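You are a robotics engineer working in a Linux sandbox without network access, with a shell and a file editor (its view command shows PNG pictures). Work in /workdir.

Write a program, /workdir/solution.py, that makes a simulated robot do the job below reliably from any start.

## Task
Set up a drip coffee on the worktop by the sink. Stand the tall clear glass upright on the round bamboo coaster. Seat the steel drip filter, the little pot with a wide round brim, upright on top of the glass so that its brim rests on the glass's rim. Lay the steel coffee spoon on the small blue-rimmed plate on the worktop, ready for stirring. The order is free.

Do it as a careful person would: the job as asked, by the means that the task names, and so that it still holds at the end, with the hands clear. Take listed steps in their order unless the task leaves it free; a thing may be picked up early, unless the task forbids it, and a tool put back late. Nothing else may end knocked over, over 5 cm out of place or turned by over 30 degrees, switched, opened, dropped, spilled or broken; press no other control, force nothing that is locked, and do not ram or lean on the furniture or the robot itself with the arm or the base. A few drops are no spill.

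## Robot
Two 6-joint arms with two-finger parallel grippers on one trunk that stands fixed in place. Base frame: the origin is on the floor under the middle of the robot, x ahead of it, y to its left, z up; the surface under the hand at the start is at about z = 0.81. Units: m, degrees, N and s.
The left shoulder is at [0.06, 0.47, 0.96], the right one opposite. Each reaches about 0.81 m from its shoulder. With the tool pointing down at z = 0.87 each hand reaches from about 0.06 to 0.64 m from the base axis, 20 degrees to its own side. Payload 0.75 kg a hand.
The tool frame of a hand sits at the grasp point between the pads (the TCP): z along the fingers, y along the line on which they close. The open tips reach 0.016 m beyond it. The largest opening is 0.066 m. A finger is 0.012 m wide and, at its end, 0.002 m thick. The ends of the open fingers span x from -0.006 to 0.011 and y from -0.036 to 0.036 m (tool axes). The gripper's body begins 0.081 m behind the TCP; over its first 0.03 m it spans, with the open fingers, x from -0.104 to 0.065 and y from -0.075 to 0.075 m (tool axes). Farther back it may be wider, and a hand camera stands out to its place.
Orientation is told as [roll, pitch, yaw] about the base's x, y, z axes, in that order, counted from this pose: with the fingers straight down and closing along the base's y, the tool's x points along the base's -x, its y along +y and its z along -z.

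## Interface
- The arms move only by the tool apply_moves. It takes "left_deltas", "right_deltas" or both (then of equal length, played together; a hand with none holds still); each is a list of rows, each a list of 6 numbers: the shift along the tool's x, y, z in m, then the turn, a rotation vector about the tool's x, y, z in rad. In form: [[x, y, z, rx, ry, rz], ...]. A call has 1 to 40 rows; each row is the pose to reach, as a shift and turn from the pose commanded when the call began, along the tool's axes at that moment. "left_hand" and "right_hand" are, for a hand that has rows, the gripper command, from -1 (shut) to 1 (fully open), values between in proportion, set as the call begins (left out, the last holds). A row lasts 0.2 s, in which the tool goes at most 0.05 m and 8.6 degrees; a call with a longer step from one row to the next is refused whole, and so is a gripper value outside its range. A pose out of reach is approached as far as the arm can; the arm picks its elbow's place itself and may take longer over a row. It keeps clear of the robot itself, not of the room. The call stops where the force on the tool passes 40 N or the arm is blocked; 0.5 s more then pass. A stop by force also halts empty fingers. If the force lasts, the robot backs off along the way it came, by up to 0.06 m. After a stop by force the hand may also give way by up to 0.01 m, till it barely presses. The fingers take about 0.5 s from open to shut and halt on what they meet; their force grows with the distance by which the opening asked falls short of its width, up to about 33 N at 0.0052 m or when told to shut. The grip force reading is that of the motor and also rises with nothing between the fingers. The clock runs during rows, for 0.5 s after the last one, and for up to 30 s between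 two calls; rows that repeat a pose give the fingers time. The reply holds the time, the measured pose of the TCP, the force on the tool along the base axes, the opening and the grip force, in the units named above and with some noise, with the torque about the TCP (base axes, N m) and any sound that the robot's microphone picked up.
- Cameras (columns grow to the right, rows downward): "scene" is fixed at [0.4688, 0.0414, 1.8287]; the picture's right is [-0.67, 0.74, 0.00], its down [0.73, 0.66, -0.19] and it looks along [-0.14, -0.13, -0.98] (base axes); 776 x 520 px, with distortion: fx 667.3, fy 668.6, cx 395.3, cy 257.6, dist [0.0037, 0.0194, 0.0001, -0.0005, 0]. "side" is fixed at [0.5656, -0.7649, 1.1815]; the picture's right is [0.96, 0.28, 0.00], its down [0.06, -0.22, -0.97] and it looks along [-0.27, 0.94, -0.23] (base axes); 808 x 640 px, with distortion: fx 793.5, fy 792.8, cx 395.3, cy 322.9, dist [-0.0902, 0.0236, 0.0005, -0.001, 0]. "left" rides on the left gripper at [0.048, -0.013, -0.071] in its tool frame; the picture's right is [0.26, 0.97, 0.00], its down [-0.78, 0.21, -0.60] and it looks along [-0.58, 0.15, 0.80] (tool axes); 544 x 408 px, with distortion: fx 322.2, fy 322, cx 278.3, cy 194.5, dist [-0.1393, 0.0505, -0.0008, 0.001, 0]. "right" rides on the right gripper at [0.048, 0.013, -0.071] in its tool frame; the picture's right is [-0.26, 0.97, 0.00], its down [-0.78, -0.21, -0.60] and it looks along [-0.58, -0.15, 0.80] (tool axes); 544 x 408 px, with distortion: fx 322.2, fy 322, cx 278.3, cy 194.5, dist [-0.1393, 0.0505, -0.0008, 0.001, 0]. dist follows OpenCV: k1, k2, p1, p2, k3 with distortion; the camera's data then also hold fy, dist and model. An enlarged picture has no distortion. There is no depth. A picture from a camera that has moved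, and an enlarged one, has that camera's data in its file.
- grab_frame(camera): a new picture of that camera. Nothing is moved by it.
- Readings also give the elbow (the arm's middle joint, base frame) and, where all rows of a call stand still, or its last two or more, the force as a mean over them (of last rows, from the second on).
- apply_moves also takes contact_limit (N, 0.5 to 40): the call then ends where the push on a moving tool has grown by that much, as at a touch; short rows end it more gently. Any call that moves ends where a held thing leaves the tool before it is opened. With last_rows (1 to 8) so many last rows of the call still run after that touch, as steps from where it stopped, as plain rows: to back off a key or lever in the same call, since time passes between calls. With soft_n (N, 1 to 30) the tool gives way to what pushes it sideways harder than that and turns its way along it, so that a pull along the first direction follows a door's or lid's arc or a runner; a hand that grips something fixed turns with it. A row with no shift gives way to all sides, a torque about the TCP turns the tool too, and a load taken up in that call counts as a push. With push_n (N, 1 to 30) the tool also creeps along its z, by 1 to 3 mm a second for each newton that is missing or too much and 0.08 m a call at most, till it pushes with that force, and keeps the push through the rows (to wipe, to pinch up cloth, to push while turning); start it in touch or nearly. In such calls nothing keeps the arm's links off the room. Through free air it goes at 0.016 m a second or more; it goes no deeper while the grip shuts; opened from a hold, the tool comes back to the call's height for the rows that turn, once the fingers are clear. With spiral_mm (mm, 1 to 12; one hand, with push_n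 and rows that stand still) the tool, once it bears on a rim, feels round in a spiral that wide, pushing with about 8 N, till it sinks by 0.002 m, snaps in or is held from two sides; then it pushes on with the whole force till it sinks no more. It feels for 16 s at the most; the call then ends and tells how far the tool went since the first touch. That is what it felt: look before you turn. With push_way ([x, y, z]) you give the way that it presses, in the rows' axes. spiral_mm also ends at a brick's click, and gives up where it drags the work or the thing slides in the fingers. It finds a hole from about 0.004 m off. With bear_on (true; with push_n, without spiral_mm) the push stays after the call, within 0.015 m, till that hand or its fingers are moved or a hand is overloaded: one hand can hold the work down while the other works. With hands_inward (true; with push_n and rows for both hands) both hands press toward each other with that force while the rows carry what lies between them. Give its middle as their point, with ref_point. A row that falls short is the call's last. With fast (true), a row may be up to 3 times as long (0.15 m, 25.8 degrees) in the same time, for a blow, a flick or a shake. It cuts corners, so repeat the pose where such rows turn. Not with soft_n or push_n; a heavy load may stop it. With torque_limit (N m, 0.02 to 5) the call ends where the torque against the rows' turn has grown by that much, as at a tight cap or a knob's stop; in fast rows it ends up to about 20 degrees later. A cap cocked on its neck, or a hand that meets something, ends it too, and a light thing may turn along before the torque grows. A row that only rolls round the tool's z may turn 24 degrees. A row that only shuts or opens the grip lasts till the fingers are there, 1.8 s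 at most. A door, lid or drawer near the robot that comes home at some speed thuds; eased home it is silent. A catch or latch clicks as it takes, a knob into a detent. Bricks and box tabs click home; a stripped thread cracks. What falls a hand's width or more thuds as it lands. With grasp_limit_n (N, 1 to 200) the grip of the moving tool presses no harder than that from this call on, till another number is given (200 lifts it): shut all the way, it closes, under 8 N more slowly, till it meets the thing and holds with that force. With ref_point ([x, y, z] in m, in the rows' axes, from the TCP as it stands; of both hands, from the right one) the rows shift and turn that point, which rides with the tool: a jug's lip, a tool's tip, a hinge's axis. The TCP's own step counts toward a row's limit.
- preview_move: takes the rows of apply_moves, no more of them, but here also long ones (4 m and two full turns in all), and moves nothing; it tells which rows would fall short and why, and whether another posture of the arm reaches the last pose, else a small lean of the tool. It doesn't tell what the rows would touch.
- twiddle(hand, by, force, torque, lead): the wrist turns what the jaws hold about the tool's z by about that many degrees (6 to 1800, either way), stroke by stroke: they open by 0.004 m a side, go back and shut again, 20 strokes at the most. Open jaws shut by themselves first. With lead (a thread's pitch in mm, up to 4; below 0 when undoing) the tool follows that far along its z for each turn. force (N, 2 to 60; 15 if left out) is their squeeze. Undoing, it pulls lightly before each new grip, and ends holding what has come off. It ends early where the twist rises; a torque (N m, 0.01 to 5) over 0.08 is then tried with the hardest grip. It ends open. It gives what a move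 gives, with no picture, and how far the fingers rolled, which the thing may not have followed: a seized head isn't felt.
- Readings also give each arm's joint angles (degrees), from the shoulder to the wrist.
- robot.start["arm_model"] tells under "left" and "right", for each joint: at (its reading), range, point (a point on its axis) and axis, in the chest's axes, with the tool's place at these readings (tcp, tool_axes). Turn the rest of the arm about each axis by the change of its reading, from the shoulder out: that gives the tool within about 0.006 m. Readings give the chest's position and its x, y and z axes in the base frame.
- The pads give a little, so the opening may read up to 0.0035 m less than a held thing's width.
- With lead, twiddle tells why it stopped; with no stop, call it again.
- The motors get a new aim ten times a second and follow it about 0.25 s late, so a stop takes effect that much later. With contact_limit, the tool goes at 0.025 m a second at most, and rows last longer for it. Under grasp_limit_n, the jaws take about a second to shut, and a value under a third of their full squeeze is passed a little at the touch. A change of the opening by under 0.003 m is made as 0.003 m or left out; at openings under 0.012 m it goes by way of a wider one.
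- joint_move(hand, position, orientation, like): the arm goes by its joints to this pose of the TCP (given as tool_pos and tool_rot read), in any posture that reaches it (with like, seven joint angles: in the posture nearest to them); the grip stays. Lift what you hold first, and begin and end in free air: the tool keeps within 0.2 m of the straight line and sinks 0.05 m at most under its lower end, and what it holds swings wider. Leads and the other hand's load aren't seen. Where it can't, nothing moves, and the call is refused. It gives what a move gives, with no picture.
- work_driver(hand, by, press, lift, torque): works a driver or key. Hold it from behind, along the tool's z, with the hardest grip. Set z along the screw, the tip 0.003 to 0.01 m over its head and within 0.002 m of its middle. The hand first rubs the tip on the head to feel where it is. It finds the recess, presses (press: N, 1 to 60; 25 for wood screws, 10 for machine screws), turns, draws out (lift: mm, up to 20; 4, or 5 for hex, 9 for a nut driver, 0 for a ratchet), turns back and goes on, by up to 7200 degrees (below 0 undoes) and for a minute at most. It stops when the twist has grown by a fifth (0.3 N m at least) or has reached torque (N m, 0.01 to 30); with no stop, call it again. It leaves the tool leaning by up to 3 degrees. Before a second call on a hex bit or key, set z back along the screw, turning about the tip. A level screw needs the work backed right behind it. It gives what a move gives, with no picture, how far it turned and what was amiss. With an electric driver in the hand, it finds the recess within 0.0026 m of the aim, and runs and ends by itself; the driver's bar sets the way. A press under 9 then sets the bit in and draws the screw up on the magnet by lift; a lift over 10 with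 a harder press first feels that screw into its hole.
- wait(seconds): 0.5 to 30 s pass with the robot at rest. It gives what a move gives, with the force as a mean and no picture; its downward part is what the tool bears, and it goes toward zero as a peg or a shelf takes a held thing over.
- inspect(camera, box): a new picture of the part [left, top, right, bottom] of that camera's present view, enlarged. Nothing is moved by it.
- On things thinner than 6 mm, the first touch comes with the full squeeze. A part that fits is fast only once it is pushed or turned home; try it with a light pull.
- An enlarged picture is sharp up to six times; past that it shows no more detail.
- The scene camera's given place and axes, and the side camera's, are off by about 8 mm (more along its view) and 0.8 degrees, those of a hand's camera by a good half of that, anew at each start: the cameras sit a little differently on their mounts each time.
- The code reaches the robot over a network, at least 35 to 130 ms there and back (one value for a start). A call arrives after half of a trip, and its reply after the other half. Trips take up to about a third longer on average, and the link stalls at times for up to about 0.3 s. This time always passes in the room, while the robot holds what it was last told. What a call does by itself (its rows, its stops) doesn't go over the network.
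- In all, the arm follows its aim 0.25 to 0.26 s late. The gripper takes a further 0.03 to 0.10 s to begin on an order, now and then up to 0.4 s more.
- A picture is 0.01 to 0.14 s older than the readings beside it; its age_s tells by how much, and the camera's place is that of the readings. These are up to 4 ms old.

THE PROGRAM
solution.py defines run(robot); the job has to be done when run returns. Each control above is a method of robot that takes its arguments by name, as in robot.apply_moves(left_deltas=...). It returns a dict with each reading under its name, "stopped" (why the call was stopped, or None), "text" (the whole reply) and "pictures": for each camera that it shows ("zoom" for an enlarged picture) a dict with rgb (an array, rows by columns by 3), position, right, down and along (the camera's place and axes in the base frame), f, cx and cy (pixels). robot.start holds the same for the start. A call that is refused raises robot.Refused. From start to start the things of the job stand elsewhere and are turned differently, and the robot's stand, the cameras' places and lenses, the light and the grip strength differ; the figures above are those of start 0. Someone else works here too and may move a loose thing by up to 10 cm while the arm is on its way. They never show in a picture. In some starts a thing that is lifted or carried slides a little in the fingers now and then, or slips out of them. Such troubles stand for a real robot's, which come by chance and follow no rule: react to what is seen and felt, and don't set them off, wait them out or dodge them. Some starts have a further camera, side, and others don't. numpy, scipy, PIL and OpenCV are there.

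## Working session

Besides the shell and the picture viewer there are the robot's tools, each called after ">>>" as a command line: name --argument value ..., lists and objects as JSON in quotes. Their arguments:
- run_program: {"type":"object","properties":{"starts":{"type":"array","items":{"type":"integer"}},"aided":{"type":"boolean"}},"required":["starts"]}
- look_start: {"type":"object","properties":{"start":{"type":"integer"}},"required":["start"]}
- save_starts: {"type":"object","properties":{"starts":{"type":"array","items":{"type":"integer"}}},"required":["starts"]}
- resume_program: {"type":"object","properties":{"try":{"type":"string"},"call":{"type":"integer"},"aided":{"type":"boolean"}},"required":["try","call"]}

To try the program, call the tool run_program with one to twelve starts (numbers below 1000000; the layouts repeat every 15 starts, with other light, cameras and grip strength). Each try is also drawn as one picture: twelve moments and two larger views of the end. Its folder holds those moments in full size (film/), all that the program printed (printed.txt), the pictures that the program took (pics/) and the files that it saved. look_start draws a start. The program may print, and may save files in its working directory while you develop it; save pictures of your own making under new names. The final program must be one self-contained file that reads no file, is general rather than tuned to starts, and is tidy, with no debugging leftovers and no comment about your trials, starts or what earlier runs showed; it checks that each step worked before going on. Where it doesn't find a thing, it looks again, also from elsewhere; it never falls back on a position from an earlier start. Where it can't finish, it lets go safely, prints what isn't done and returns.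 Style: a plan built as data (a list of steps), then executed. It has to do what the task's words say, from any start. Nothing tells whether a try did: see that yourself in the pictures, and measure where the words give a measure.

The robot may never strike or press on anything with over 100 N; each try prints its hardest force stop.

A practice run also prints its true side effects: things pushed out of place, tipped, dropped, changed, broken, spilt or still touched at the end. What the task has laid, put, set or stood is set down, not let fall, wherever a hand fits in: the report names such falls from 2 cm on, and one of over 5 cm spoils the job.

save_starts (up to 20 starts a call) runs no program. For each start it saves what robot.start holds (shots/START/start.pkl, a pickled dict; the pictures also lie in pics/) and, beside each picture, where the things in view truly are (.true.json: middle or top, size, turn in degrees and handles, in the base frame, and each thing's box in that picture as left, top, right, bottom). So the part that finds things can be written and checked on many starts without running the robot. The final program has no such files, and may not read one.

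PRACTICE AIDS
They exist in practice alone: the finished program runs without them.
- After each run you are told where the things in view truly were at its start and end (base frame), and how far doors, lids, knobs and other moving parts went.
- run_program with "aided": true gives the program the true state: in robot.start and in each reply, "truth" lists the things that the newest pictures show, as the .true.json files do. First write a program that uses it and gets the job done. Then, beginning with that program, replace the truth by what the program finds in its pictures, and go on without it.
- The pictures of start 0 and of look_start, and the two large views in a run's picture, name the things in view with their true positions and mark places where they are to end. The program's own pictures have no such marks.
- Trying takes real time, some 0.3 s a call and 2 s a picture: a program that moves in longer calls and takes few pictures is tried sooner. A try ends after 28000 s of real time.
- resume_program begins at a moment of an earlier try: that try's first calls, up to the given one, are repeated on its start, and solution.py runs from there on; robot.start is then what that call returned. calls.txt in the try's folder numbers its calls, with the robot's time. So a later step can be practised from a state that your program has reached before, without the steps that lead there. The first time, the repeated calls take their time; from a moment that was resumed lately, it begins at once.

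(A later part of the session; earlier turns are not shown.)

```bash
cd /workdir/dev; python3 summ.py 011; grep -E "filter|confirm" ../runs/011_start4/printed.txt | tail -22 | sed -e 's/  */ /g' | cut -c1-200
```

```text
== 011_start0 calls 116 193.5 s  |  done  done  done
     min scores conf-co 0.73 pick-gl 0.40 held-gl 0.42 watc-gl 0.41 stil-gl 0.50 conf-pl 0.72 pick-sp 0.77 held-sp 0.55 watc-sp 0.46 stil-sp 0.57 conf-gl 0.32 pick-fi 0.64 held-fi 0.39 watc-fi 0.43 stil-fi 0.62
== 011_start4 calls 117 200.8 s  |  done  done  done
     min scores conf-co 0.69 pick-gl 0.36 held-gl 0.36 watc-gl 0.39 stil-gl 0.45 conf-pl 0.69 pick-sp 0.76 held-sp 0.45 watc-sp 0.46 stil-sp 0.46 conf-gl 0.35 pick-fi 0.58 held-fi 0.48 watc-fi 0.39 stil-fi 0.66
== 011_start6 calls 117 203.2 s  |  done  done  done
     min scores conf-co 0.68 pick-gl 0.42 held-gl 0.41 watc-gl 0.42 stil-gl 0.47 conf-pl 0.72 pick-sp 0.82 held-sp 0.28 watc-sp 0.28 stil-sp 0.47 conf-gl 0.45 pick-fi 0.71 held-fi 0.39 watc-fi 0.58 stil-fi 0.70
     slides ['fi@95:-6']
== 011_start8 calls 128 230.0 s  |  done  done  done
        >> MOVED glass call 17 apply_moves [0.546, -0.168, 0.868] -> [0.605, -0.185, 0.868] tilt 0 last seen at call 16
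     [ 18 33.5s] pick sees glass [ 533.5 -178.1 867.5] lean [0. 0.] v=0.0272 | -true [-71.5 6.9 -0.5] tilt 0 
     Setback: the glass is not where it was seen
     min scores conf-co 0.68 pick-gl 0.03 held-gl 0.42 watc-gl 0.37 stil-gl 0.48 conf-pl 0.73 pick-sp 0.77 held-sp 0.41 watc-sp 0.27 stil-sp 0.73 conf-gl 0.44 pick-fi 0.62 held-fi 0.50 watc-fi 0.46 stil-fi 0.72
== 011_start9 calls 118 209.0 s  |  done  done  done
     min scores conf-co 0.72 pick-gl 0.44 held-gl 0.47 watc-gl 0.43 stil-gl 0.48 conf-pl 0.74 pick-sp 0.83 held-sp 0.37 watc-sp 0.50 stil-sp 0.63 conf-gl 0.48 pick-fi 0.76 held-fi 0.40 watc-fi 0.60 stil-fi 0.76
     slides ['fi@94:-7']
== 011_start10 calls 113 205.4 s  |  done  done  done
     min scores conf-co 0.65 pick-gl 0.48 held-gl 0.39 watc-gl 0.36 stil-gl 0.47 conf-pl 0.74 pick-sp 0.77 held-sp 0.54 watc-sp 0.45 stil-sp 0.56 conf-gl 0.39 pick-fi 0.69 held-fi 0.50 watc-fi 0.46 stil-fi 0.76
     slides ['fi@91:-5']
== 011_start11 calls 114 198.0 s  |  done  done  done
     min scores conf-co 0.71 pick-gl 0.44 held-gl 0.46 watc-gl 0.30 stil-gl 0.46 conf-pl 0.77 pick-sp 0.72 held-sp 0.44 watc-sp 0.35 stil-sp 0.60 conf-gl 0.42 pick-fi 0.71 held-fi 0.49 watc-fi 0.49 stil-fi 0.70
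== 011_start22 calls 122 211.2 s  |  done  done  done
     min scores conf-co 0.68 pick-gl 0.39 held-gl 0.41 watc-gl 0.43 stil-gl 0.48 conf-pl 0.73 pick-sp 0.77 held-sp 0.54 watc-sp 0.41 stil-sp 0.64 conf-gl 0.46 pick-fi 0.60 held-fi 0.49 watc-fi 0.44 stil-fi 0.57
[ 70 116.0s] confirm plate [557.5 75.6 821.5] lean [0. 0.] v=0.686 | -true [24.5 19.6 0.5] tilt 0 | sh [25.9 12.8 -5. ] tw [-0. 2.2 0.7]
[ 84 139.1s] search scene filter [378.6 79.3 843. ] lean [0. 0.] v=0.618 | -true [25.6 21.3 0. ] tilt 0
[ 85 139.1s] found filter [378.9 76. 843. ] lean [0. 0.] v=0.6311 | -true [25.9 18. 0. ] tilt 0
[ 85 139.1s] grasp right filter [378.9 76. 843. ] lean [0. 0.] v=[60. 60. 25.168 0.03 0.071 0.182] | -true [25.9 18. 0. ] tilt 0
[ 88 147.6s] confirm glass [329.2 -76.4 873.5] lean [0. 0.] v=0.3887 | -true [28.2 14.6 -0.5] tilt 0 | sh [26.8 15.3 4. ] tw [ 0.3 -1.5 1.3]
[ 90 156.7s] pick sees filter [379.2 78. 843. ] lean [0. 0.] v=0.6733 | -true [26.2 20. 0. ] tilt 0 | sh [32.5 11.4 -5.1] tw [-1. 1.7 0.6]
[ 92 159.3s] pick sees filter [379.2 78.1 843. ] lean [0. 0.] v=0.5825 | -true [26.2 20.1 0. ] tilt 0 | sh [32.9 11.1 -4.8] tw [-1.2 1.7 0.4]
[ 93 162.7s] at grasp filter [378.4 77.8 842.8] lean [0. 0.] v=0.001 | -true [25.4 19.8 -0.2] tilt 0
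[ 94 164.8s] shut filter [378.7 78.6 843. ] lean [ 0.1 -0.1] v=0.005 | -true [27.7 18.6 -0. ] tilt 1
[ 96 166.2s] held filter [377.5 79.2 856.3] lean [-0.5 -0.3] v=[ 0.5196 0.005 -0.0015 -0.4511 -0.633 0. ] | -true [26.5 20.2 -1.7] tilt 0 | sh [32.7 11.1 -4.6] tw [-1. 1.8 0.5]
[ 97 166.2s] confirm glass [329.2 -76. 873.5] lean [0. 0.] v=0.3546 | -true [28.2 15. -0.5] tilt 0 | sh [26.8 15.3 4. ] tw [ 0.3 -1.5 1.3]
[ 97 166.2s] route filter [381. 62.9 877.3] lean [0. 0.] v=[0.018 0.018 0.018 0.018 0.018 0.034 0.072 0.12 0.139 0.139 0.139] | -true [30. 3.9 18.3] tilt 0
[ 99 169.9s] held filter [380.6 65.2 876.9] lean [ 0. -0.6] v=[ 0.5257 0.005 0.0001 0.0044 -0.0283 0. ] | -true [26.6 21.2 -2.1] tilt 0 | sh [32.5 11.9 -5.7] tw [-0.9 1.8 0.5]
[101 175.6s] held filter [324.5 -73.8 980.2] lean [-0.2 -0.6] v=[ 0.4928 0.005 0.0002 -0.0528 -0.0475 -0. ] | -true [27.5 20.2 -5.8] tilt 0 | sh [32.1 11.2 -9.6] tw [-0.4 1.9 0.5]
[102 175.6s] confirm glass [328.1 -74.7 873.5] lean [0. 0.] v=0.4635 | -true [27.1 16.3 -0.5] tilt 0 | sh [26.8 15.3 4. ] tw [ 0.3 -1.5 1.3]
[105 179.6s] watch held filter [325.4 -79.5 976.3] lean [-0.6 0.8] v=0.3858 | -true [29.4 14.5 -0.7] tilt 1
[106 179.6s] held filter [323.5 -73.5 971.4] lean [-0.2 0.1] v=[ 0.4894 0.005 0. 0.0362 -0.0243 -0. ] | -true [27.5 20.5 -5.6] tilt 1 | sh [32.1 11.6 -9.8] tw [-0.4 1.9 0.5]
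[108 181.9s] watch held filter [326.3 -76.8 974.6] lean [-0.7 0.5] v=0.3897 | -true [29.3 15.2 -0.4] tilt 1
[109 181.9s] held filter [325.4 -72. 969.2] lean [-0.1 -0.3] v=[ 0.4823 0.005 -0. 0.0036 -0.0109 0. ] | -true [28.4 20. -6.8] tilt 1 | sh [ 32.7 11. -10. ] tw [-0.3 2. 0.5]
[110 184.7s] down filter [325.8 -73.9 958.1] lean [0.3 0.2] v=0.001 | -true [28.8 20.1 -6.9] tilt 1
[116 200.0s] still filter [321.3 -78.3 960. ] lean [-1.2 -1.2] v=0.6637 | -true [24.3 16.7 -0. ] tilt 0
filter on the glass: done
```

```bash
cd /workdir && ls src dev runs | head -120 && wc -l src/* && cat src/build.sh
```

```text
dev:
ana1.py
b_held.py
b_held2.py
b_held3.py
b_watch.py
bench.py
calls.py
data.py
draw.py
find.pkl
fing.pkl
fing0.py
fric.py
fric2.py
kin0.py
lib0.py
loc0.py
mont.py
replay.py
rp
rp1.txt
rp2.txt
sol.py
summ.py
t_find.py
t_plan.py

runs:
002_start0
003_start0
003_start3
006_start2
007_start0
008_start0
008_start1
009_start1
009_start13
010_start12
010_start14
010_start2
010_start3
010_start5
010_start7
011_start0
011_start10
011_start11
011_start22
011_start4
011_start6
011_start8
011_start9

src:
build.sh
dev_tail.py
p1_vision.py
p2_arm.py
p3_draft.py.txt
p3_job.py
p3_job_009.py.txt
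    2 src/build.sh
   86 src/dev_tail.py
  444 src/p1_vision.py
  207 src/p2_arm.py
  249 src/p3_draft.py.txt
  460 src/p3_job.py
  409 src/p3_job_009.py.txt
 1857 total
#!/bin/sh
cd /workdir/src; cat p1_vision.py p2_arm.py p3_job.py dev_tail.py > ../solution.py; cp ../solution.py ../dev/sol.py
```

```bash
cd /workdir && cat src/p1_vision.py
```

```text
"""Set up a drip coffee: glass on the coaster, spoon on the plate, filter on the glass.

The scene camera finds the things and maps the grain of the worktop. The hand cameras
find their own true pose on that map, and the pose of what the fingers hold, so that the
errors of the arm's readings drop out. All poses are 4 x 4 matrices; units are m and rad.
"""
import copy
import itertools
from collections import Counter, namedtuple

import cv2
import numpy as np
from scipy.optimize import least_squares
from scipy.spatial.transform import Rotation

Step = namedtuple("Step", "thing onto")
PLAN = [Step("glass", "coaster"), Step("spoon", "plate"), Step("filter", "glass")]

TOP = 0.81
AREA = np.array([[0.22, -0.45], [0.78, 0.55]])
DEG = np.pi / 180


class Setback(Exception):
    """A step did not go as planned and has to begin anew."""


# ---------------------------------------------------------------- geometry

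def frame(position=(0, 0, 0), turn=(0, 0, 0)):
    """Pose(s) from position(s) and rotation vector(s)."""
    position, turn = np.broadcast_arrays(np.asarray(position, float), np.asarray(turn, float))
    pose = np.zeros(position.shape[:-1] + (4, 4))
    pose[..., :3, :3] = Rotation.from_rotvec(turn.reshape(-1, 3).copy()).as_matrix().reshape(turn.shape + (3,))
    pose[..., :3, 3] = position
    pose[..., 3, 3] = 1
    return pose


def apply(pose, points):
    return points @ np.swapaxes(pose[..., :3, :3], -1, -2) + pose[..., None, :3, 3]


def turn_of(pose):
    return Rotation.from_matrix(pose[:3, :3]).as_rotvec()


def yaw_of(pose):
    return np.arctan2(pose[1, 0], pose[0, 0])


def lean_of(pose):
    return np.arccos(np.clip(pose[2, 2], -1, 1))


def gap(a, b):
    """Horizontal distance of two poses."""
    return np.linalg.norm(a[:2, 3] - b[:2, 3])


def facing(eye, aim):
    """The pose of a hand camera at `eye` that looks at `aim`."""
    along = (aim - eye) / np.linalg.norm(aim - eye)
    right = np.array([-along[1], along[0], 0]) / np.hypot(*along[:2])
    pose = frame(eye)
    pose[:3, :3] = np.column_stack([right, np.cross(along, right), along])
    return pose


def circle(radius, z, count=48):
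    angle = np.linspace(0, 2 * np.pi, count, endpoint=False)
    return np.c_[radius * np.cos(angle), radius * np.sin(angle), np.full(count, z)]


def ring(radius, z, count=48):
    """Points of a level circle, each with its tangent."""
    points = circle(radius, z, count)
    return np.c_[points, -points[:, 1] / radius, points[:, 0] / radius, np.zeros(count)]


def line(a, b, count):
    """Points of a straight edge, each with its tangent."""
    a, b = np.array(a, float), np.array(b, float)
    return np.c_[np.linspace(a, b, count), np.tile((b - a) / np.linalg.norm(b - a), (count, 1))]


# ---------------------------------------------------------------- shapes

class Round:
    """A turned thing, with its origin in the middle of its foot."""

    def __init__(self, radius, height, rings, wall=None):
        self.radius, self.height, self.rings, self.wall = radius, height, rings, wall

    def wall_radius(self, z):
        (r0, z0), (r1, z1) = self.wall
        return r0 + (r1 - r0) * (z - z0) / (z1 - z0)

    def outline(self, eye):
        """The edges that a camera at `eye` sees, as points with tangents."""
        edges = np.vstack([ring(*r) for r in self.rings])
        if self.wall is None:
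            return edges
        (r0, z0), (r1, z1) = self.wall
        edges = edges[(edges[:, 2] > z1 - 0.002) | ~self.hides(eye, edges[:, :3])]
        side = self.wall_radius(eye[2]) / max(np.hypot(*eye[:2]), 1e-6)
        if side < 0.9:
            for angle in np.arctan2(eye[1], eye[0]) + np.array([-1, 1]) * np.arccos(side):
                way = np.array([np.cos(angle), np.sin(angle)])
                edges = np.vstack([edges, line([*r0 * way, z0], [*r1 * way, z1], 28)[2:-1]])
        return edges

    def hides(self, eye, points):
        """Which points lie behind the wall, seen from `eye`."""
        z = np.linspace(self.wall[0][1], self.wall[1][1], 16)
        share = (z - points[:, 2:]) / (eye[2] - points[:, 2:])
        crossing = points[:, None, :2] + share[..., None] * (eye[:2] - points[:, None, :2])
        return ((np.linalg.norm(crossing, axis=2) < self.wall_radius(z)) & (share > 0)).any(1)


class Pinched:
    """A turned thing held by its wall, as the hand's camera sees it: the fingers hide half of its rim."""

    def __init__(self, shape):
        self.shape = shape

    def outline(self, eye):
        edges = self.shape.outline(eye)
        return edges[(edges[:, 0] < 0.004) | (edges[:, 2] < self.shape.height - 0.002)]


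class Spoon:
    """An arched flat handle and an oval bowl; the origin lies under the middle, x runs to the bowl."""

    radius, height = 0.075, 0.01
    handle = np.array([[-0.075, 0.0035, 0.002], [-0.053, 0.0044, 0.006],
                       [0.028, 0.0023, 0.010], [0.044, 0.0022, 0.006]])

    def outline(self, eye):
        bowl = ring(1.0, 0.0, 20) * [0.015, 0.011, 1, 1, 0.73, 1] + [0.06, 0, 0.0055, 0, 0, 0]
        edges = [bowl, line(self.handle[0] * [1, -0.5, 1], self.handle[0] * [1, 0.5, 1], 4)]
        for side in ([1, 1, 1], [1, -1, 1]):
            for a, b, count in zip(self.handle, self.handle[1:], (5, 14, 4)):
                edges.append(line(a * side, b * side, count))
        return np.vstack(edges)


class Fingers:
    """The two wedge-shaped fingers in the tool frame, at a given opening."""

    tip = np.array([0.003, 0, 0.016])
    NEAR, FAR = 11.7 * DEG, 19.4 * DEG

    def __init__(self, opening):
        self.half = opening / 2

    def corners(self, back, side):
        """Corners of a finger's cross-section `back` behind its tip."""
        inner, outer = self.half + 0.093 * back, self.half + 0.002 + 0.417 * back
        near, far = 0.008 + np.tan(self.NEAR) * back, -0.0017 - np.tan(self.FAR) * back
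        return np.array([[x, side * y, 0.016 - back] for x in (near, far) for y in (outer, inner)])

    def outline(self, eye):
        edges = []
        for side in (-1, 1):
            tip, root = self.corners(0, side), self.corners(0.028, side)
            edges += [line(tip[0], root[0], 14), line(tip[3], root[3], 14), line(tip[1], tip[3], 8)]
        return np.vstack(edges)


SHAPES = {
    "plate": Round(0.08, 0.023, [(0.0797, 0.022), (0.0775, 0.022), (0.074, 0.021)]),
    "coaster": Round(0.047, 0.006, [(0.0467, 0.005), (0.044, 0.006), (0.0417, 0.006), (0.025, 0.006)]),
    "filter": Round(0.046, 0.066, [(0.0338, 0.066), (0.0318, 0.066), (0.0457, 0.006)],
                    wall=[(0.030, 0.006), (0.0338, 0.066)]),
    "glass": Round(0.0375, 0.115, [(0.0373, 0.1145), (0.0362, 0.115), (0.035, 0.1145), (0.027, 0.0)],
                   wall=[(0.027, 0.0), (0.0375, 0.115)]),
    "spoon": Spoon(),
}
SEAT = {"glass": 0.006, "filter": 0.111, "spoon": 0.02}


# ---------------------------------------------------------------- pictures

def is_wood(rgb):
    r, g, b = np.moveaxis(rgb, -1, 0)
    return (r > 1.15 * g) & (r > 1.2 * b) & (r > 40) & (g - b < 0.6 * (r - b) + 4)


def is_pale(rgb):
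    return (rgb.min(-1) > 0.7 * rgb.max(-1)) & (rgb.max(-1) > 90)


def is_yellow(rgb):
    r, g, b = np.moveaxis(rgb, -1, 0)
    return (r > 100) & (g > 0.65 * r) & (g < 1.05 * r) & (g - b > 0.12 * r)


class View:
    """A picture with the pose of its camera: as the robot told it, and as far as it is truly known."""

    def __init__(self, picture):
        self.rgb = picture["rgb"].astype(np.float32)
        u, _, v = np.linalg.svd(np.array([picture["right"], picture["down"], picture["along"]], float).T)
        self.pose = frame(picture["position"])
        self.pose[:3, :3] = u @ v
        self.told = self.pose
        self.focal = np.array([picture["f"], picture.get("fy", picture["f"])], float)
        self.centre = np.array([picture["cx"], picture["cy"]], float)
        self.dist = np.array(picture.get("dist", np.zeros(5)), float)
        self.clear = np.ones(self.rgb.shape[:2], np.float32)
        self.edge_maps = {}

    def placed(self, pose):
        view = copy.copy(self)
        view.pose = pose
        return view

    def project(self, points):
        local = (points - self.pose[:3, 3]) @ self.pose[:3, :3]
        depth = np.maximum(local[..., 2], np.hypot(local[..., 0], local[..., 1]) / 3 + 1e-6)
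        x, y = local[..., 0] / depth, local[..., 1] / depth
        k1, k2, p1, p2, k3 = self.dist
        r2 = x * x + y * y
        gain = 1 + r2 * (k1 + r2 * (k2 + r2 * k3))
        bent = [x * gain + 2 * p1 * x * y + p2 * (r2 + 2 * x * x), y * gain + 2 * p2 * x * y + p1 * (r2 + 2 * y * y)]
        return np.stack(bent, -1) * self.focal + self.centre

    def sample(self, image, points):
        """Values of an image at a 2-D array of points in space; zero outside of it."""
        return cv2.remap(image, self.project(points).astype(np.float32), None, cv2.INTER_LINEAR)

    def cover(self, points, margin=7):
        """Leave out the part of the picture that these points span."""
        hull = cv2.convexHull(np.round(self.project(points)).astype(np.int32))
        self.clear, self.edge_maps = self.clear.copy(), {}
        cv2.fillConvexPoly(self.clear, hull, 0)
        cv2.polylines(self.clear, [hull], True, 0, margin)

    def uncovered(self):
        view = copy.copy(self)
        view.clear, view.edge_maps = np.ones_like(self.clear), {}
        return view

    def contour(self, name, pose):
        return apply(pose, SHAPES[name].outline(self.eye(pose))[:, :3])

    def without(self, things):
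        """The view with some things left out."""
        view = copy.copy(self)
        for name, pose in things.items():
            view.cover(self.contour(name, pose))
        return view

    def edges(self, blur):
        """Per pixel, the direction of the edge (as a doubled angle) times its distinctness."""
        if blur not in self.edge_maps:
            if blur:
                self.edge_maps[blur] = cv2.GaussianBlur(self.edges(0), (0, 0), blur)
            else:
                smooth = cv2.GaussianBlur(self.rgb, (0, 0), 0.8)
                gx, gy = cv2.Sobel(smooth, -1, 1, 0) / 8, cv2.Sobel(smooth, -1, 0, 1) / 8
                power = (gx * gx + gy * gy).sum(2) + 1e-6
                weight = self.clear / (power + 12 * np.sqrt(power))
                self.edge_maps[0] = np.dstack([(gx * gx - gy * gy).sum(2) * weight, (2 * gx * gy).sum(2) * weight])
        return self.edge_maps[blur]

    def eye(self, pose):
        """The camera's place in the frame of a thing."""
        return (np.linalg.inv(pose) @ self.pose)[:3, 3]

    def agreement(self, edges, poses, blur=0):
        """How well the edges match the picture (-1 to 1) at each of some poses of like direction."""
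        points = apply(poses[0], edges[:, :3])
        along = self.project(points + 1e-4 * edges[:, 3:] @ poses[0, :3, :3].T) - self.project(points)
        angle = 2 * np.arctan2(along[:, 1], along[:, 0])
        across = -np.c_[np.cos(angle), np.sin(angle)]
        parts = np.array_split(poses, len(poses) // 8000 + 1)
        return np.concatenate([(self.sample(self.edges(blur), apply(part, edges[:, :3])) * across).sum(2).mean(1)
                               for part in parts])

    def fit(self, shape, pose, spread, pivot=(0, 0, 0), draws=400):
        """The pose near `pose` at which the shape's edges match best, and how well they do.

        `spread` is how far to search: along, then about, the thing's axes at `pivot`.
        Of poses that match alike, the nearer one wins.
        """
        random = np.random.default_rng(0)
        base, back = pose @ frame(pivot), frame(-np.asarray(pivot, float))
        mean, cover = np.zeros(6), np.diag(np.square(spread))
        for _ in range(14):
            steps = np.vstack([mean, random.multivariate_normal(mean, cover, draws, method="eigh")])
            poses = base @ frame(steps[:, :3], steps[:, 3:]) @ back
            edges = shape.outline(self.eye(poses[0]))
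            scatter = np.median(self.project(apply(poses[:40], edges[::5, :3])).std(0))
            blur = max(b for b in (0, 1, 2, 4, 8) if b <= scatter / 2.5)
            doubt = 0.003 * np.square(steps / (np.array(spread) + 1e-6)).sum(1)
            best = steps[np.argsort(doubt - self.agreement(edges, poses, blur))[:draws // 16]]
            cover = 0.8 * np.cov(best.T) + 0.2 * cover
            mean = best.mean(0)
        pose = base @ frame(mean[:3], mean[3:]) @ back
        in_sight = self.sample(self.clear, apply(pose, edges[:, :3])[None]).mean()
        return pose, self.agreement(edges, pose[None])[0] / max(in_sight, 0.4)

    def fit_standing(self, name, pose, reach):
        """As `fit`, for a thing that stands level at a known height."""
        return self.fit(SHAPES[name], pose, [reach, reach, 0, 0, 0, 12 * reach if name == "spoon" else 0], draws=240)

    def colours(self, pose, radius, z):
        return self.sample(self.rgb, apply(pose, circle(radius, z))[None])[0]


def grid(cell, z=TOP):
    """Points over the working area, rows along x and columns along y."""
    x, y = np.meshgrid(*(np.arange(low, high - 1e-9, cell) for low, high in AREA.T), indexing="ij")
    return np.dstack([x, y, np.full_like(x, z)])


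def likeness(view, name, pose):
    """How well the colours at a pose suit the thing, from 0 to 1."""
    if name == "coaster":
        return is_yellow(view.colours(pose, 0.038, 0.006)).mean()
    if name == "plate":
        band, inside = view.colours(pose, 0.0757, 0.0215), view.colours(pose, 0.064, 0.015)
        blueness = np.diff(band[:, [0, 2]]) - np.diff(inside[:, [0, 2]])
        return is_pale(inside).mean() * (blueness > 8).mean()
    if name == "filter":
        brim, inside = view.colours(pose, 0.041, 0.006), view.colours(pose, 0.02, 0.066)
        return min(1, 2 * is_pale(brim).mean()) * min(1, 4 * (inside.max(1) < 150).mean())
    if name == "glass":
        inside, outside = (view.colours(pose, radius, 0.115) for radius in (0.031, 0.043))
        dim = (inside.max(1) < 140) & (inside[:, 1] < inside[:, 0] + 15)
        return min(1, 1.5 * (dim & (inside[:, 0] < outside[:, 0])).mean())
    along = np.linspace([-0.07, 0, 0.005], [0.07, 0, 0.008], 30)
    steel, left, right = (view.sample(view.rgb, apply(pose, along + [0, y, 0])[None])[0] for y in (0, 0.016, -0.016))
    tint = [(c[:, 1] + 5) / (c[:, 0] + 5) for c in (steel, left, right)]
    return (tint[0] > np.minimum(tint[1], tint[2]) + 0.08).mean()


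def candidates(view, name, places, blur=1, count=8):
    """Rough poses of a thing at some of the given places, the likeliest first."""
    shape, found = SHAPES[name], []
    yaws = np.arange(0, 360, 4) * DEG if name == "spoon" else [0.0]
    edges = shape.outline(None)[::2] if name == "spoon" else ring(*shape.rings[0], 32)
    for yaw in yaws:
        poses = np.tile(frame(turn=(0, 0, yaw)), (len(places) + 1, 1, 1))
        poses[:, :3, 3] = np.vstack([places.mean(0), places])
        scores = view.agreement(edges, poses, blur)
        found += [(scores[i], poses[i]) for i in np.argsort(-scores)[:max(3, 600 // len(yaws))]]
    kept = []
    for _, pose in sorted(found, key=lambda item: -item[0]):
        if len(kept) < count and all(gap(pose, other) > 0.012 or pose[:3, 0] @ other[:3, 0] < 0.9 for other in kept):
            kept.append(pose)
    return kept


def find(view, name):
    """The best pose of a thing anywhere on the worktop, with a measure of confidence."""
    places = grid(0.003).reshape(-1, 3)
    if name == "spoon":
        flat = view.sample(view.rgb, grid(0.001, TOP + 0.006))
        tint = np.minimum((flat[..., 1] + 5) / (flat[..., 0] + 5), 1)
        ridge = cv2.morphologyEx(cv2.GaussianBlur(tint, (0, 0), 1.2), cv2.MORPH_TOPHAT, np.ones((13, 13)))
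        places = grid(0.002).reshape(-1, 3)[np.argsort(-ridge[::2, ::2].ravel())[:900]]
    fits = [view.fit_standing(name, rough, 0.003) for rough in candidates(view, name, places)]
    return max(((pose, score * likeness(view, name, pose)) for pose, score in fits), key=lambda fit: fit[1])


def find_near(view, name, pose, reach):
    """The best pose of a thing within reach of a pose, and how well its edges match."""
    steps = np.arange(-reach, reach, 0.002)
    places = pose[:3, 3] + [[x, y, 0] for x, y in itertools.product(steps, steps)]
    return max((view.fit_standing(name, rough, 0.002) for rough in candidates(view, name, places, 2, 5)),
               key=lambda fit: fit[1])


class Grain:
    """A map of the worktop's wood grain, on which a hand camera finds its own pose."""

    CELL, PATCH = 0.001, 14

    def __init__(self):
        self.points = grid(self.CELL)
        self.map = np.zeros(self.points.shape[:2], np.float32)

    def pattern(self, view):
        """The view's fine grain, laid flat, and where it shows wood."""
        flat = view.sample(view.rgb, self.points)
        wood = is_wood(cv2.GaussianBlur(flat, (0, 0), 1)) & (view.sample(view.clear, self.points) > 0.99)
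        wood = cv2.erode(wood.astype(np.float32), np.ones((5, 5)))

        def smooth(image, across, along):
            weight = cv2.GaussianBlur(wood, (0, 0), sigmaX=across, sigmaY=along) + 1e-4
            return cv2.GaussianBlur(image * wood, (0, 0), sigmaX=across, sigmaY=along) / weight

        grey = flat @ np.array([0.5, 0.4, 0.1], np.float32)
        detail = smooth(grey, 0.8, 0.8) - smooth(grey, 3, 3)
        detail -= 0.8 * smooth(detail, 0.3, 5)
        return np.clip(detail / np.sqrt(smooth(detail * detail, 6, 6) + 0.05), -2, 2) * wood, wood

    def learn(self, view):
        pattern, wood = self.pattern(view)
        self.map = np.where(wood > 0, pattern, self.map)

    def matches(self, view, search):
        """Points where patches of the view seem to lie, and where the map has them."""
        pattern, wood = self.pattern(view)
        half, (rows, columns) = self.PATCH, pattern.shape
        pairs = []
        for i, j in itertools.product(range(half, rows - half, half), range(half, columns - half, half)):
            window = np.s_[i - half:i + half + 1, j - half:j + half + 1]
            if wood[window].mean() < 0.7:
                continue
            top, left = max(0, i - half - search), max(0, j - half - search)
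            region = self.map[top:i + half + search + 1, left:j + half + search + 1]
            match = cv2.matchTemplate(region, pattern[window], cv2.TM_CCORR)
            _, peak, _, (b, a) = cv2.minMaxLoc(match)
            inside = 0 < a < match.shape[0] - 1 and 0 < b < match.shape[1] - 1
            if inside and peak > 0.25 * np.square(pattern[window]).sum():
                fine = [(p - r) / (2 * (p - 2 * q + r) - 1e-9) for p, q, r in (match[a - 1:a + 2, b], match[a, b - 1:b + 2])]
                pairs.append([self.points[i, j], self.points[top + a + half, left + b + half] + self.CELL * np.r_[fine, 0]])
        return np.array(pairs).reshape(-1, 2, 3)

    def locate(self, view):
        """The view at its true pose, or None where it shows too little known wood."""
        for search, tolerance in ((45, 0.008), (6, 0.004)):
            pairs = self.matches(view, search)
            if len(pairs) < 15:
                return None
            seen, mapped = apply(np.linalg.inv(view.pose), pairs[:, 0]), pairs[:, 1].copy()
            rays = seen[:, :2] / seen[:, 2:]
            found, _, _, agreeing = cv2.solvePnPRansac(mapped, rays, np.eye(3), None, iterationsCount=1500,
                                                       reprojectionError=tolerance, flags=cv2.SOLVEPNP_AP3P)
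            if not found or len(agreeing) < 12:
                return None
            rays, mapped = rays[agreeing[:, 0]], mapped[agreeing[:, 0]]

            def misfit(step):
                local = apply(np.linalg.inv(view.pose @ frame(step[:3], step[3:])), mapped)
                return (local[:, :2] / local[:, 2:] - rays).ravel()

            step = least_squares(misfit, np.zeros(6), loss="soft_l1", f_scale=0.0015, x_scale=0.01).x
            view = view.placed(view.pose @ frame(step[:3], step[3:]))
        return view
```

```bash
cd /workdir && cat src/p2_arm.py
```

```text
# ---------------------------------------------------------------- arms

DOWN = frame(turn=(0, np.pi, 0))
WIDE = 0.066


def about(axis, angles):
    return frame(turn=np.multiply.outer(angles, np.eye(3)["xyz".index(axis)]))


def lifted(pose, height):
    return frame((0, 0, height)) @ pose


def backed(tool, distance):
    return tool @ frame((0, 0, -distance))


def between(a, b, spacing=0.015):
    """Poses along the straight way from a to b, without a."""
    shift, turn = b[:3, 3] - a[:3, 3], turn_of(b @ np.linalg.inv(a))
    count = int(max(np.linalg.norm(shift) / spacing, np.linalg.norm(turn) / 0.1)) + 1
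    share = np.arange(1, count + 1)[:, None] / count
    poses = frame(turn=share * turn) @ a
    poses[:, :3, 3] = a[:3, 3] + share * shift
    return list(poses)


class Arm:
    """One arm: its kinematics, its friction, and how its readings differ from the truth."""

    def __init__(self, robot, side):
        self.robot, self.side = robot, side
        self.take_readings(robot.start)
        model = robot.start["arm_model"][side]
        shoulder, elbow, wrist = np.array(model["point"])[[1, 3, 5]]
        self.shoulder = shoulder + robot.start["chest position"]
        self.upper, self.fore = np.linalg.norm(elbow - shoulder), np.linalg.norm(wrist - elbow)
        self.hand = np.linalg.norm(np.array(model["tcp"]) - wrist)
        self.outward = np.sign(shoulder[1])
        self.shift, self.twist = np.zeros(3), frame()
        self.way, self.offset, self.stiction = np.zeros(6), np.zeros(6), np.zeros(6)
        self.command = self.command_for(self.joints(self.reading))
        self.mount = self.told_mount = np.linalg.inv(self.reading) @ View(robot.start["pictures"][side]).told
        self.mounted = False
        self.home = frame((0.29, 0.54 * self.outward, 1.09)) @ DOWN

    def take_readings(self, reply):
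        turn = Rotation.from_euler("xyz", reply[self.side + "_tool_rot"], degrees=True).as_rotvec()
        self.reading = frame(reply[self.side + "_tool_pos"], turn) @ DOWN
        self.opening = reply[self.side + "_opening"]

    def tool(self):
        """Where the tool truly is."""
        pose = self.twist @ self.reading
        pose[:3, 3] = self.reading[:3, 3] + self.shift
        return pose

    def as_read(self, poses):
        readings = self.twist.T @ poses
        readings[..., :3, 3] = poses[..., :3, 3] - self.shift
        return readings

    def wrist(self, poses):
        return poses[..., :3, 3] - self.hand * poses[..., :3, 2] - self.shoulder

    def slack(self, poses):
        """How much farther than to these true poses the arm could stretch."""
        return self.upper + self.fore - 0.005 - np.linalg.norm(self.wrist(self.as_read(poses)), axis=-1)

    def joints(self, poses, slack=0.0):
        """Joint angles for poses as read; what leaves less slack is drawn in level toward the shoulder."""
        x, y, z = np.moveaxis(self.wrist(poses), -1, 0)
        longest = self.upper + self.fore - 0.005 - slack
        out = np.minimum(np.hypot(x, y), np.sqrt(np.maximum(longest ** 2 - z * z, 0)))
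        elbow = np.arccos(np.clip((out * out + z * z - self.upper ** 2 - self.fore ** 2)
                                  / (2 * self.upper * self.fore), -1, 1))
        pitch = np.arctan2(out, z) - np.arctan2(self.fore * np.sin(elbow), self.upper + self.fore * np.cos(elbow))
        swing = np.arctan2(y, x)
        rest = np.swapaxes(about("z", swing) @ about("y", pitch + elbow), -1, -2) @ poses
        return np.stack([swing, pitch, elbow, np.arctan2(rest[..., 1, 2], rest[..., 0, 2]),
                         np.arccos(np.clip(rest[..., 2, 2], -1, 1)), np.arctan2(rest[..., 2, 1], -rest[..., 2, 0])], -1)

    def pose_at(self, joints):
        pose = frame(self.shoulder)
        for axis, angle, length in zip("zyyzyz", np.moveaxis(joints, -1, 0), (0, self.upper, self.fore, 0, 0, self.hand)):
            pose = pose @ about(axis, angle) @ frame((0, 0, length))
        return pose

    def skeleton(self, poses):
        """Points along the arm from the tool to the elbow."""
        swing, pitch = np.moveaxis(self.joints(poses)[..., :2], -1, 0)
        elbow = self.shoulder + self.upper * (about("z", swing) @ about("y", pitch))[..., :3, 2]
        tool, wrist = poses[..., :3, 3], self.shoulder + self.wrist(poses)
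        return np.stack([tool, (tool + wrist) / 2, wrist, (wrist + elbow) / 2, elbow], -2)

    def strain(self, poses):
        """A cost that grows toward the ends of the arm's reach and of its joints' ranges.

        Near full stretch the joints' friction reads as a large force, which would stop the arm.
        """
        slack, joints = self.slack(poses), self.joints(self.as_read(poses)) / DEG
        cost = (np.maximum(0.075 - slack, 0) / 0.025) ** 2 + (np.maximum(slack - 0.36, 0) / 0.04) ** 2
        cost += 0.4 * (joints[..., 3] / 60) ** 2 + 0.3 * (joints[..., 5] / 90) ** 2
        free = (slack > 0) & (np.abs(joints[..., 3]) < 100) & (np.abs(joints[..., 5]) < 160)
        return np.where(free & (joints[..., 4] > 15) & (joints[..., 4] < 120), cost, np.inf)

    def command_for(self, joints):
        """The pose to command so that the joints, against their sag and friction, come to these angles."""
        lever = self.upper * np.sin(joints[1]) + self.fore * np.sin(joints[1] + joints[2])
        sag = np.array([0, 3.5 * lever - 0.3, 0.35, 0, 0.15, 0]) * DEG + self.offset
        friction = np.array([0.16, 1.4 * lever + 0.35, 0.5, 0.12, 0.2, 0.14]) * DEG + self.stiction
        return self.pose_at(joints - sag + self.way * friction)

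    def send(self, commands, **options):
        """Play commanded poses as rows; a stop ends the step."""
        for first in range(0, len(commands), 40):
            part = commands[first:first + 40]
            steps = np.linalg.inv(self.command) @ np.array(part)
            rows = [[*map(float, step[:3, 3]), *map(float, turn_of(step))] for step in steps]
            reply = self.robot.apply_moves(**{self.side + "_deltas": rows}, **options)
            self.take_readings(reply)
            self.command = part[-1]
            if reply["stopped"]:
                self.way, self.offset, self.command = np.zeros(6), np.zeros(6), self.reading
                raise Setback(f"the {self.side} arm {reply['stopped']}")

    def glide(self, poses, pace=0.03, touching=False, opening=None):
        """Go through true poses, leading each joint by its friction; `pace` is the length of a row."""
        knots = self.joints(np.array([self.reading, *self.as_read(np.array(poses))]))
        fine = np.vstack([knots[:1]] + [np.linspace(a, b, 9)[1:] for a, b in zip(knots, knots[1:])])
        shifts = np.linalg.norm(np.diff(self.pose_at(fine)[:, :3, 3], axis=0), axis=1)
        effort = np.cumsum(np.r_[0, np.maximum(shifts, 0.25 * np.abs(np.diff(fine, axis=0)).max(1))]) / pace
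        count = int(1.3 * effort[-1]) + 1
        share = np.arange(1, count + 1) / count
        eased = share - 0.7 * np.sin(2 * np.pi * share) / (2 * np.pi)
        path = np.column_stack([np.interp(eased * effort[-1], effort, column) for column in fine.T])
        commands, reached, former_way = [self.command], knots[0], self.way
        for joints in path:
            moving = np.abs(joints - reached) > 0.06 * DEG
            self.way, reached = np.where(moving, np.sign(joints - reached), self.way), np.where(moving, joints, reached)
            commands += between(commands[-1], self.command_for(reached), 0.048)
        options = {} if opening is None else {self.side + "_hand": 2 * opening / WIDE - 1}
        self.send(commands[1:] + commands[-1:], **options)
        if not touching:
            self.learn(self.joints(self.reading) - reached, former_way, np.ptp(knots, axis=0).max() < 10 * DEG)

    def learn(self, error, former_way, near):
        """Put a joint's error down to its sag or, where it turned back on a short way, half to its friction."""
        turned_back = near * (self.way * former_way < 0)
        self.offset += 0.8 * error * (1 - turned_back / 2)
        self.stiction = np.clip(self.stiction - 0.4 * error * turned_back * self.way, -0.4 * DEG, 0.6 * DEG)

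    def go_straight(self, pose, pace=0.015, touching=False):
        self.glide(between(self.tool(), pose), pace, touching)

    def miss(self, pose):
        return np.linalg.norm(self.tool()[:3, 3] - pose[:3, 3])

    def settle(self, pose, tolerance=0.001):
        """Close in on a true pose in free air."""
        for _ in range(4):
            if self.miss(pose) < tolerance and np.linalg.norm(turn_of(self.tool() @ np.linalg.inv(pose))) < 1.2 * DEG:
                break
            self.go_straight(pose)

    def grip(self, opening):
        self.send([self.command] * 5, **{self.side + "_hand": 2 * opening / WIDE - 1})

    def travel(self, pose, height, opening=None):
        """Go to a pose with the empty hand, by way of a safe height."""
        def raised(low):
            high = lifted(low, max(0, height - low[2, 3]))
            return self.pose_at(self.joints(high, min(0.045, self.slack(low))))
        self.glide([raised(self.tool()), raised(pose), pose], opening=opening)

    def fit_mount(self, view):
        """Find how the camera sits on the hand from where it sees the fingers."""
        view, fingers = view.placed(self.mount), Fingers(self.opening)
        pose, _ = view.fit(fingers, frame(), [0.004, 0.004, 0.005, 0, 0, 0], draws=1600)
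        pose, score = view.fit(fingers, pose, [0.0007, 0.0007, 0.0015, 0, 0, 0.008])
        if score > 0.5 and np.linalg.norm(pose[:3, 3]) < 0.02:
            self.mount, self.mounted = np.linalg.inv(pose) @ self.mount, True

    def hide_fingers(self, view):
        for side in (-1, 1):
            corners = np.vstack([Fingers(self.opening).corners(back, side) for back in np.linspace(0, 0.07, 8)])
            view.cover(apply(self.tool(), corners))

    def look(self, grain):
        """A picture of the hand's camera; where it shows the wood, the hand's true pose is updated."""
        view = View(self.robot.grab_frame(camera=self.side)["pictures"][self.side])
        self.reading = view.told @ np.linalg.inv(self.told_mount)
        if not self.mounted:
            self.fit_mount(view)
        view = view.placed(self.tool() @ self.mount)
        self.hide_fingers(view)
        located = grain.locate(view)
        if located is not None:
            tool = located.pose @ np.linalg.inv(self.mount)
            shift, twist = tool[:3, 3] - self.reading[:3, 3], turn_of(tool @ np.linalg.inv(self.reading))
            if np.linalg.norm(shift) < 0.06 and np.linalg.norm(twist) < 14 * DEG:
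                self.shift, self.twist = shift, frame(turn=twist)
                return located
        return view
```

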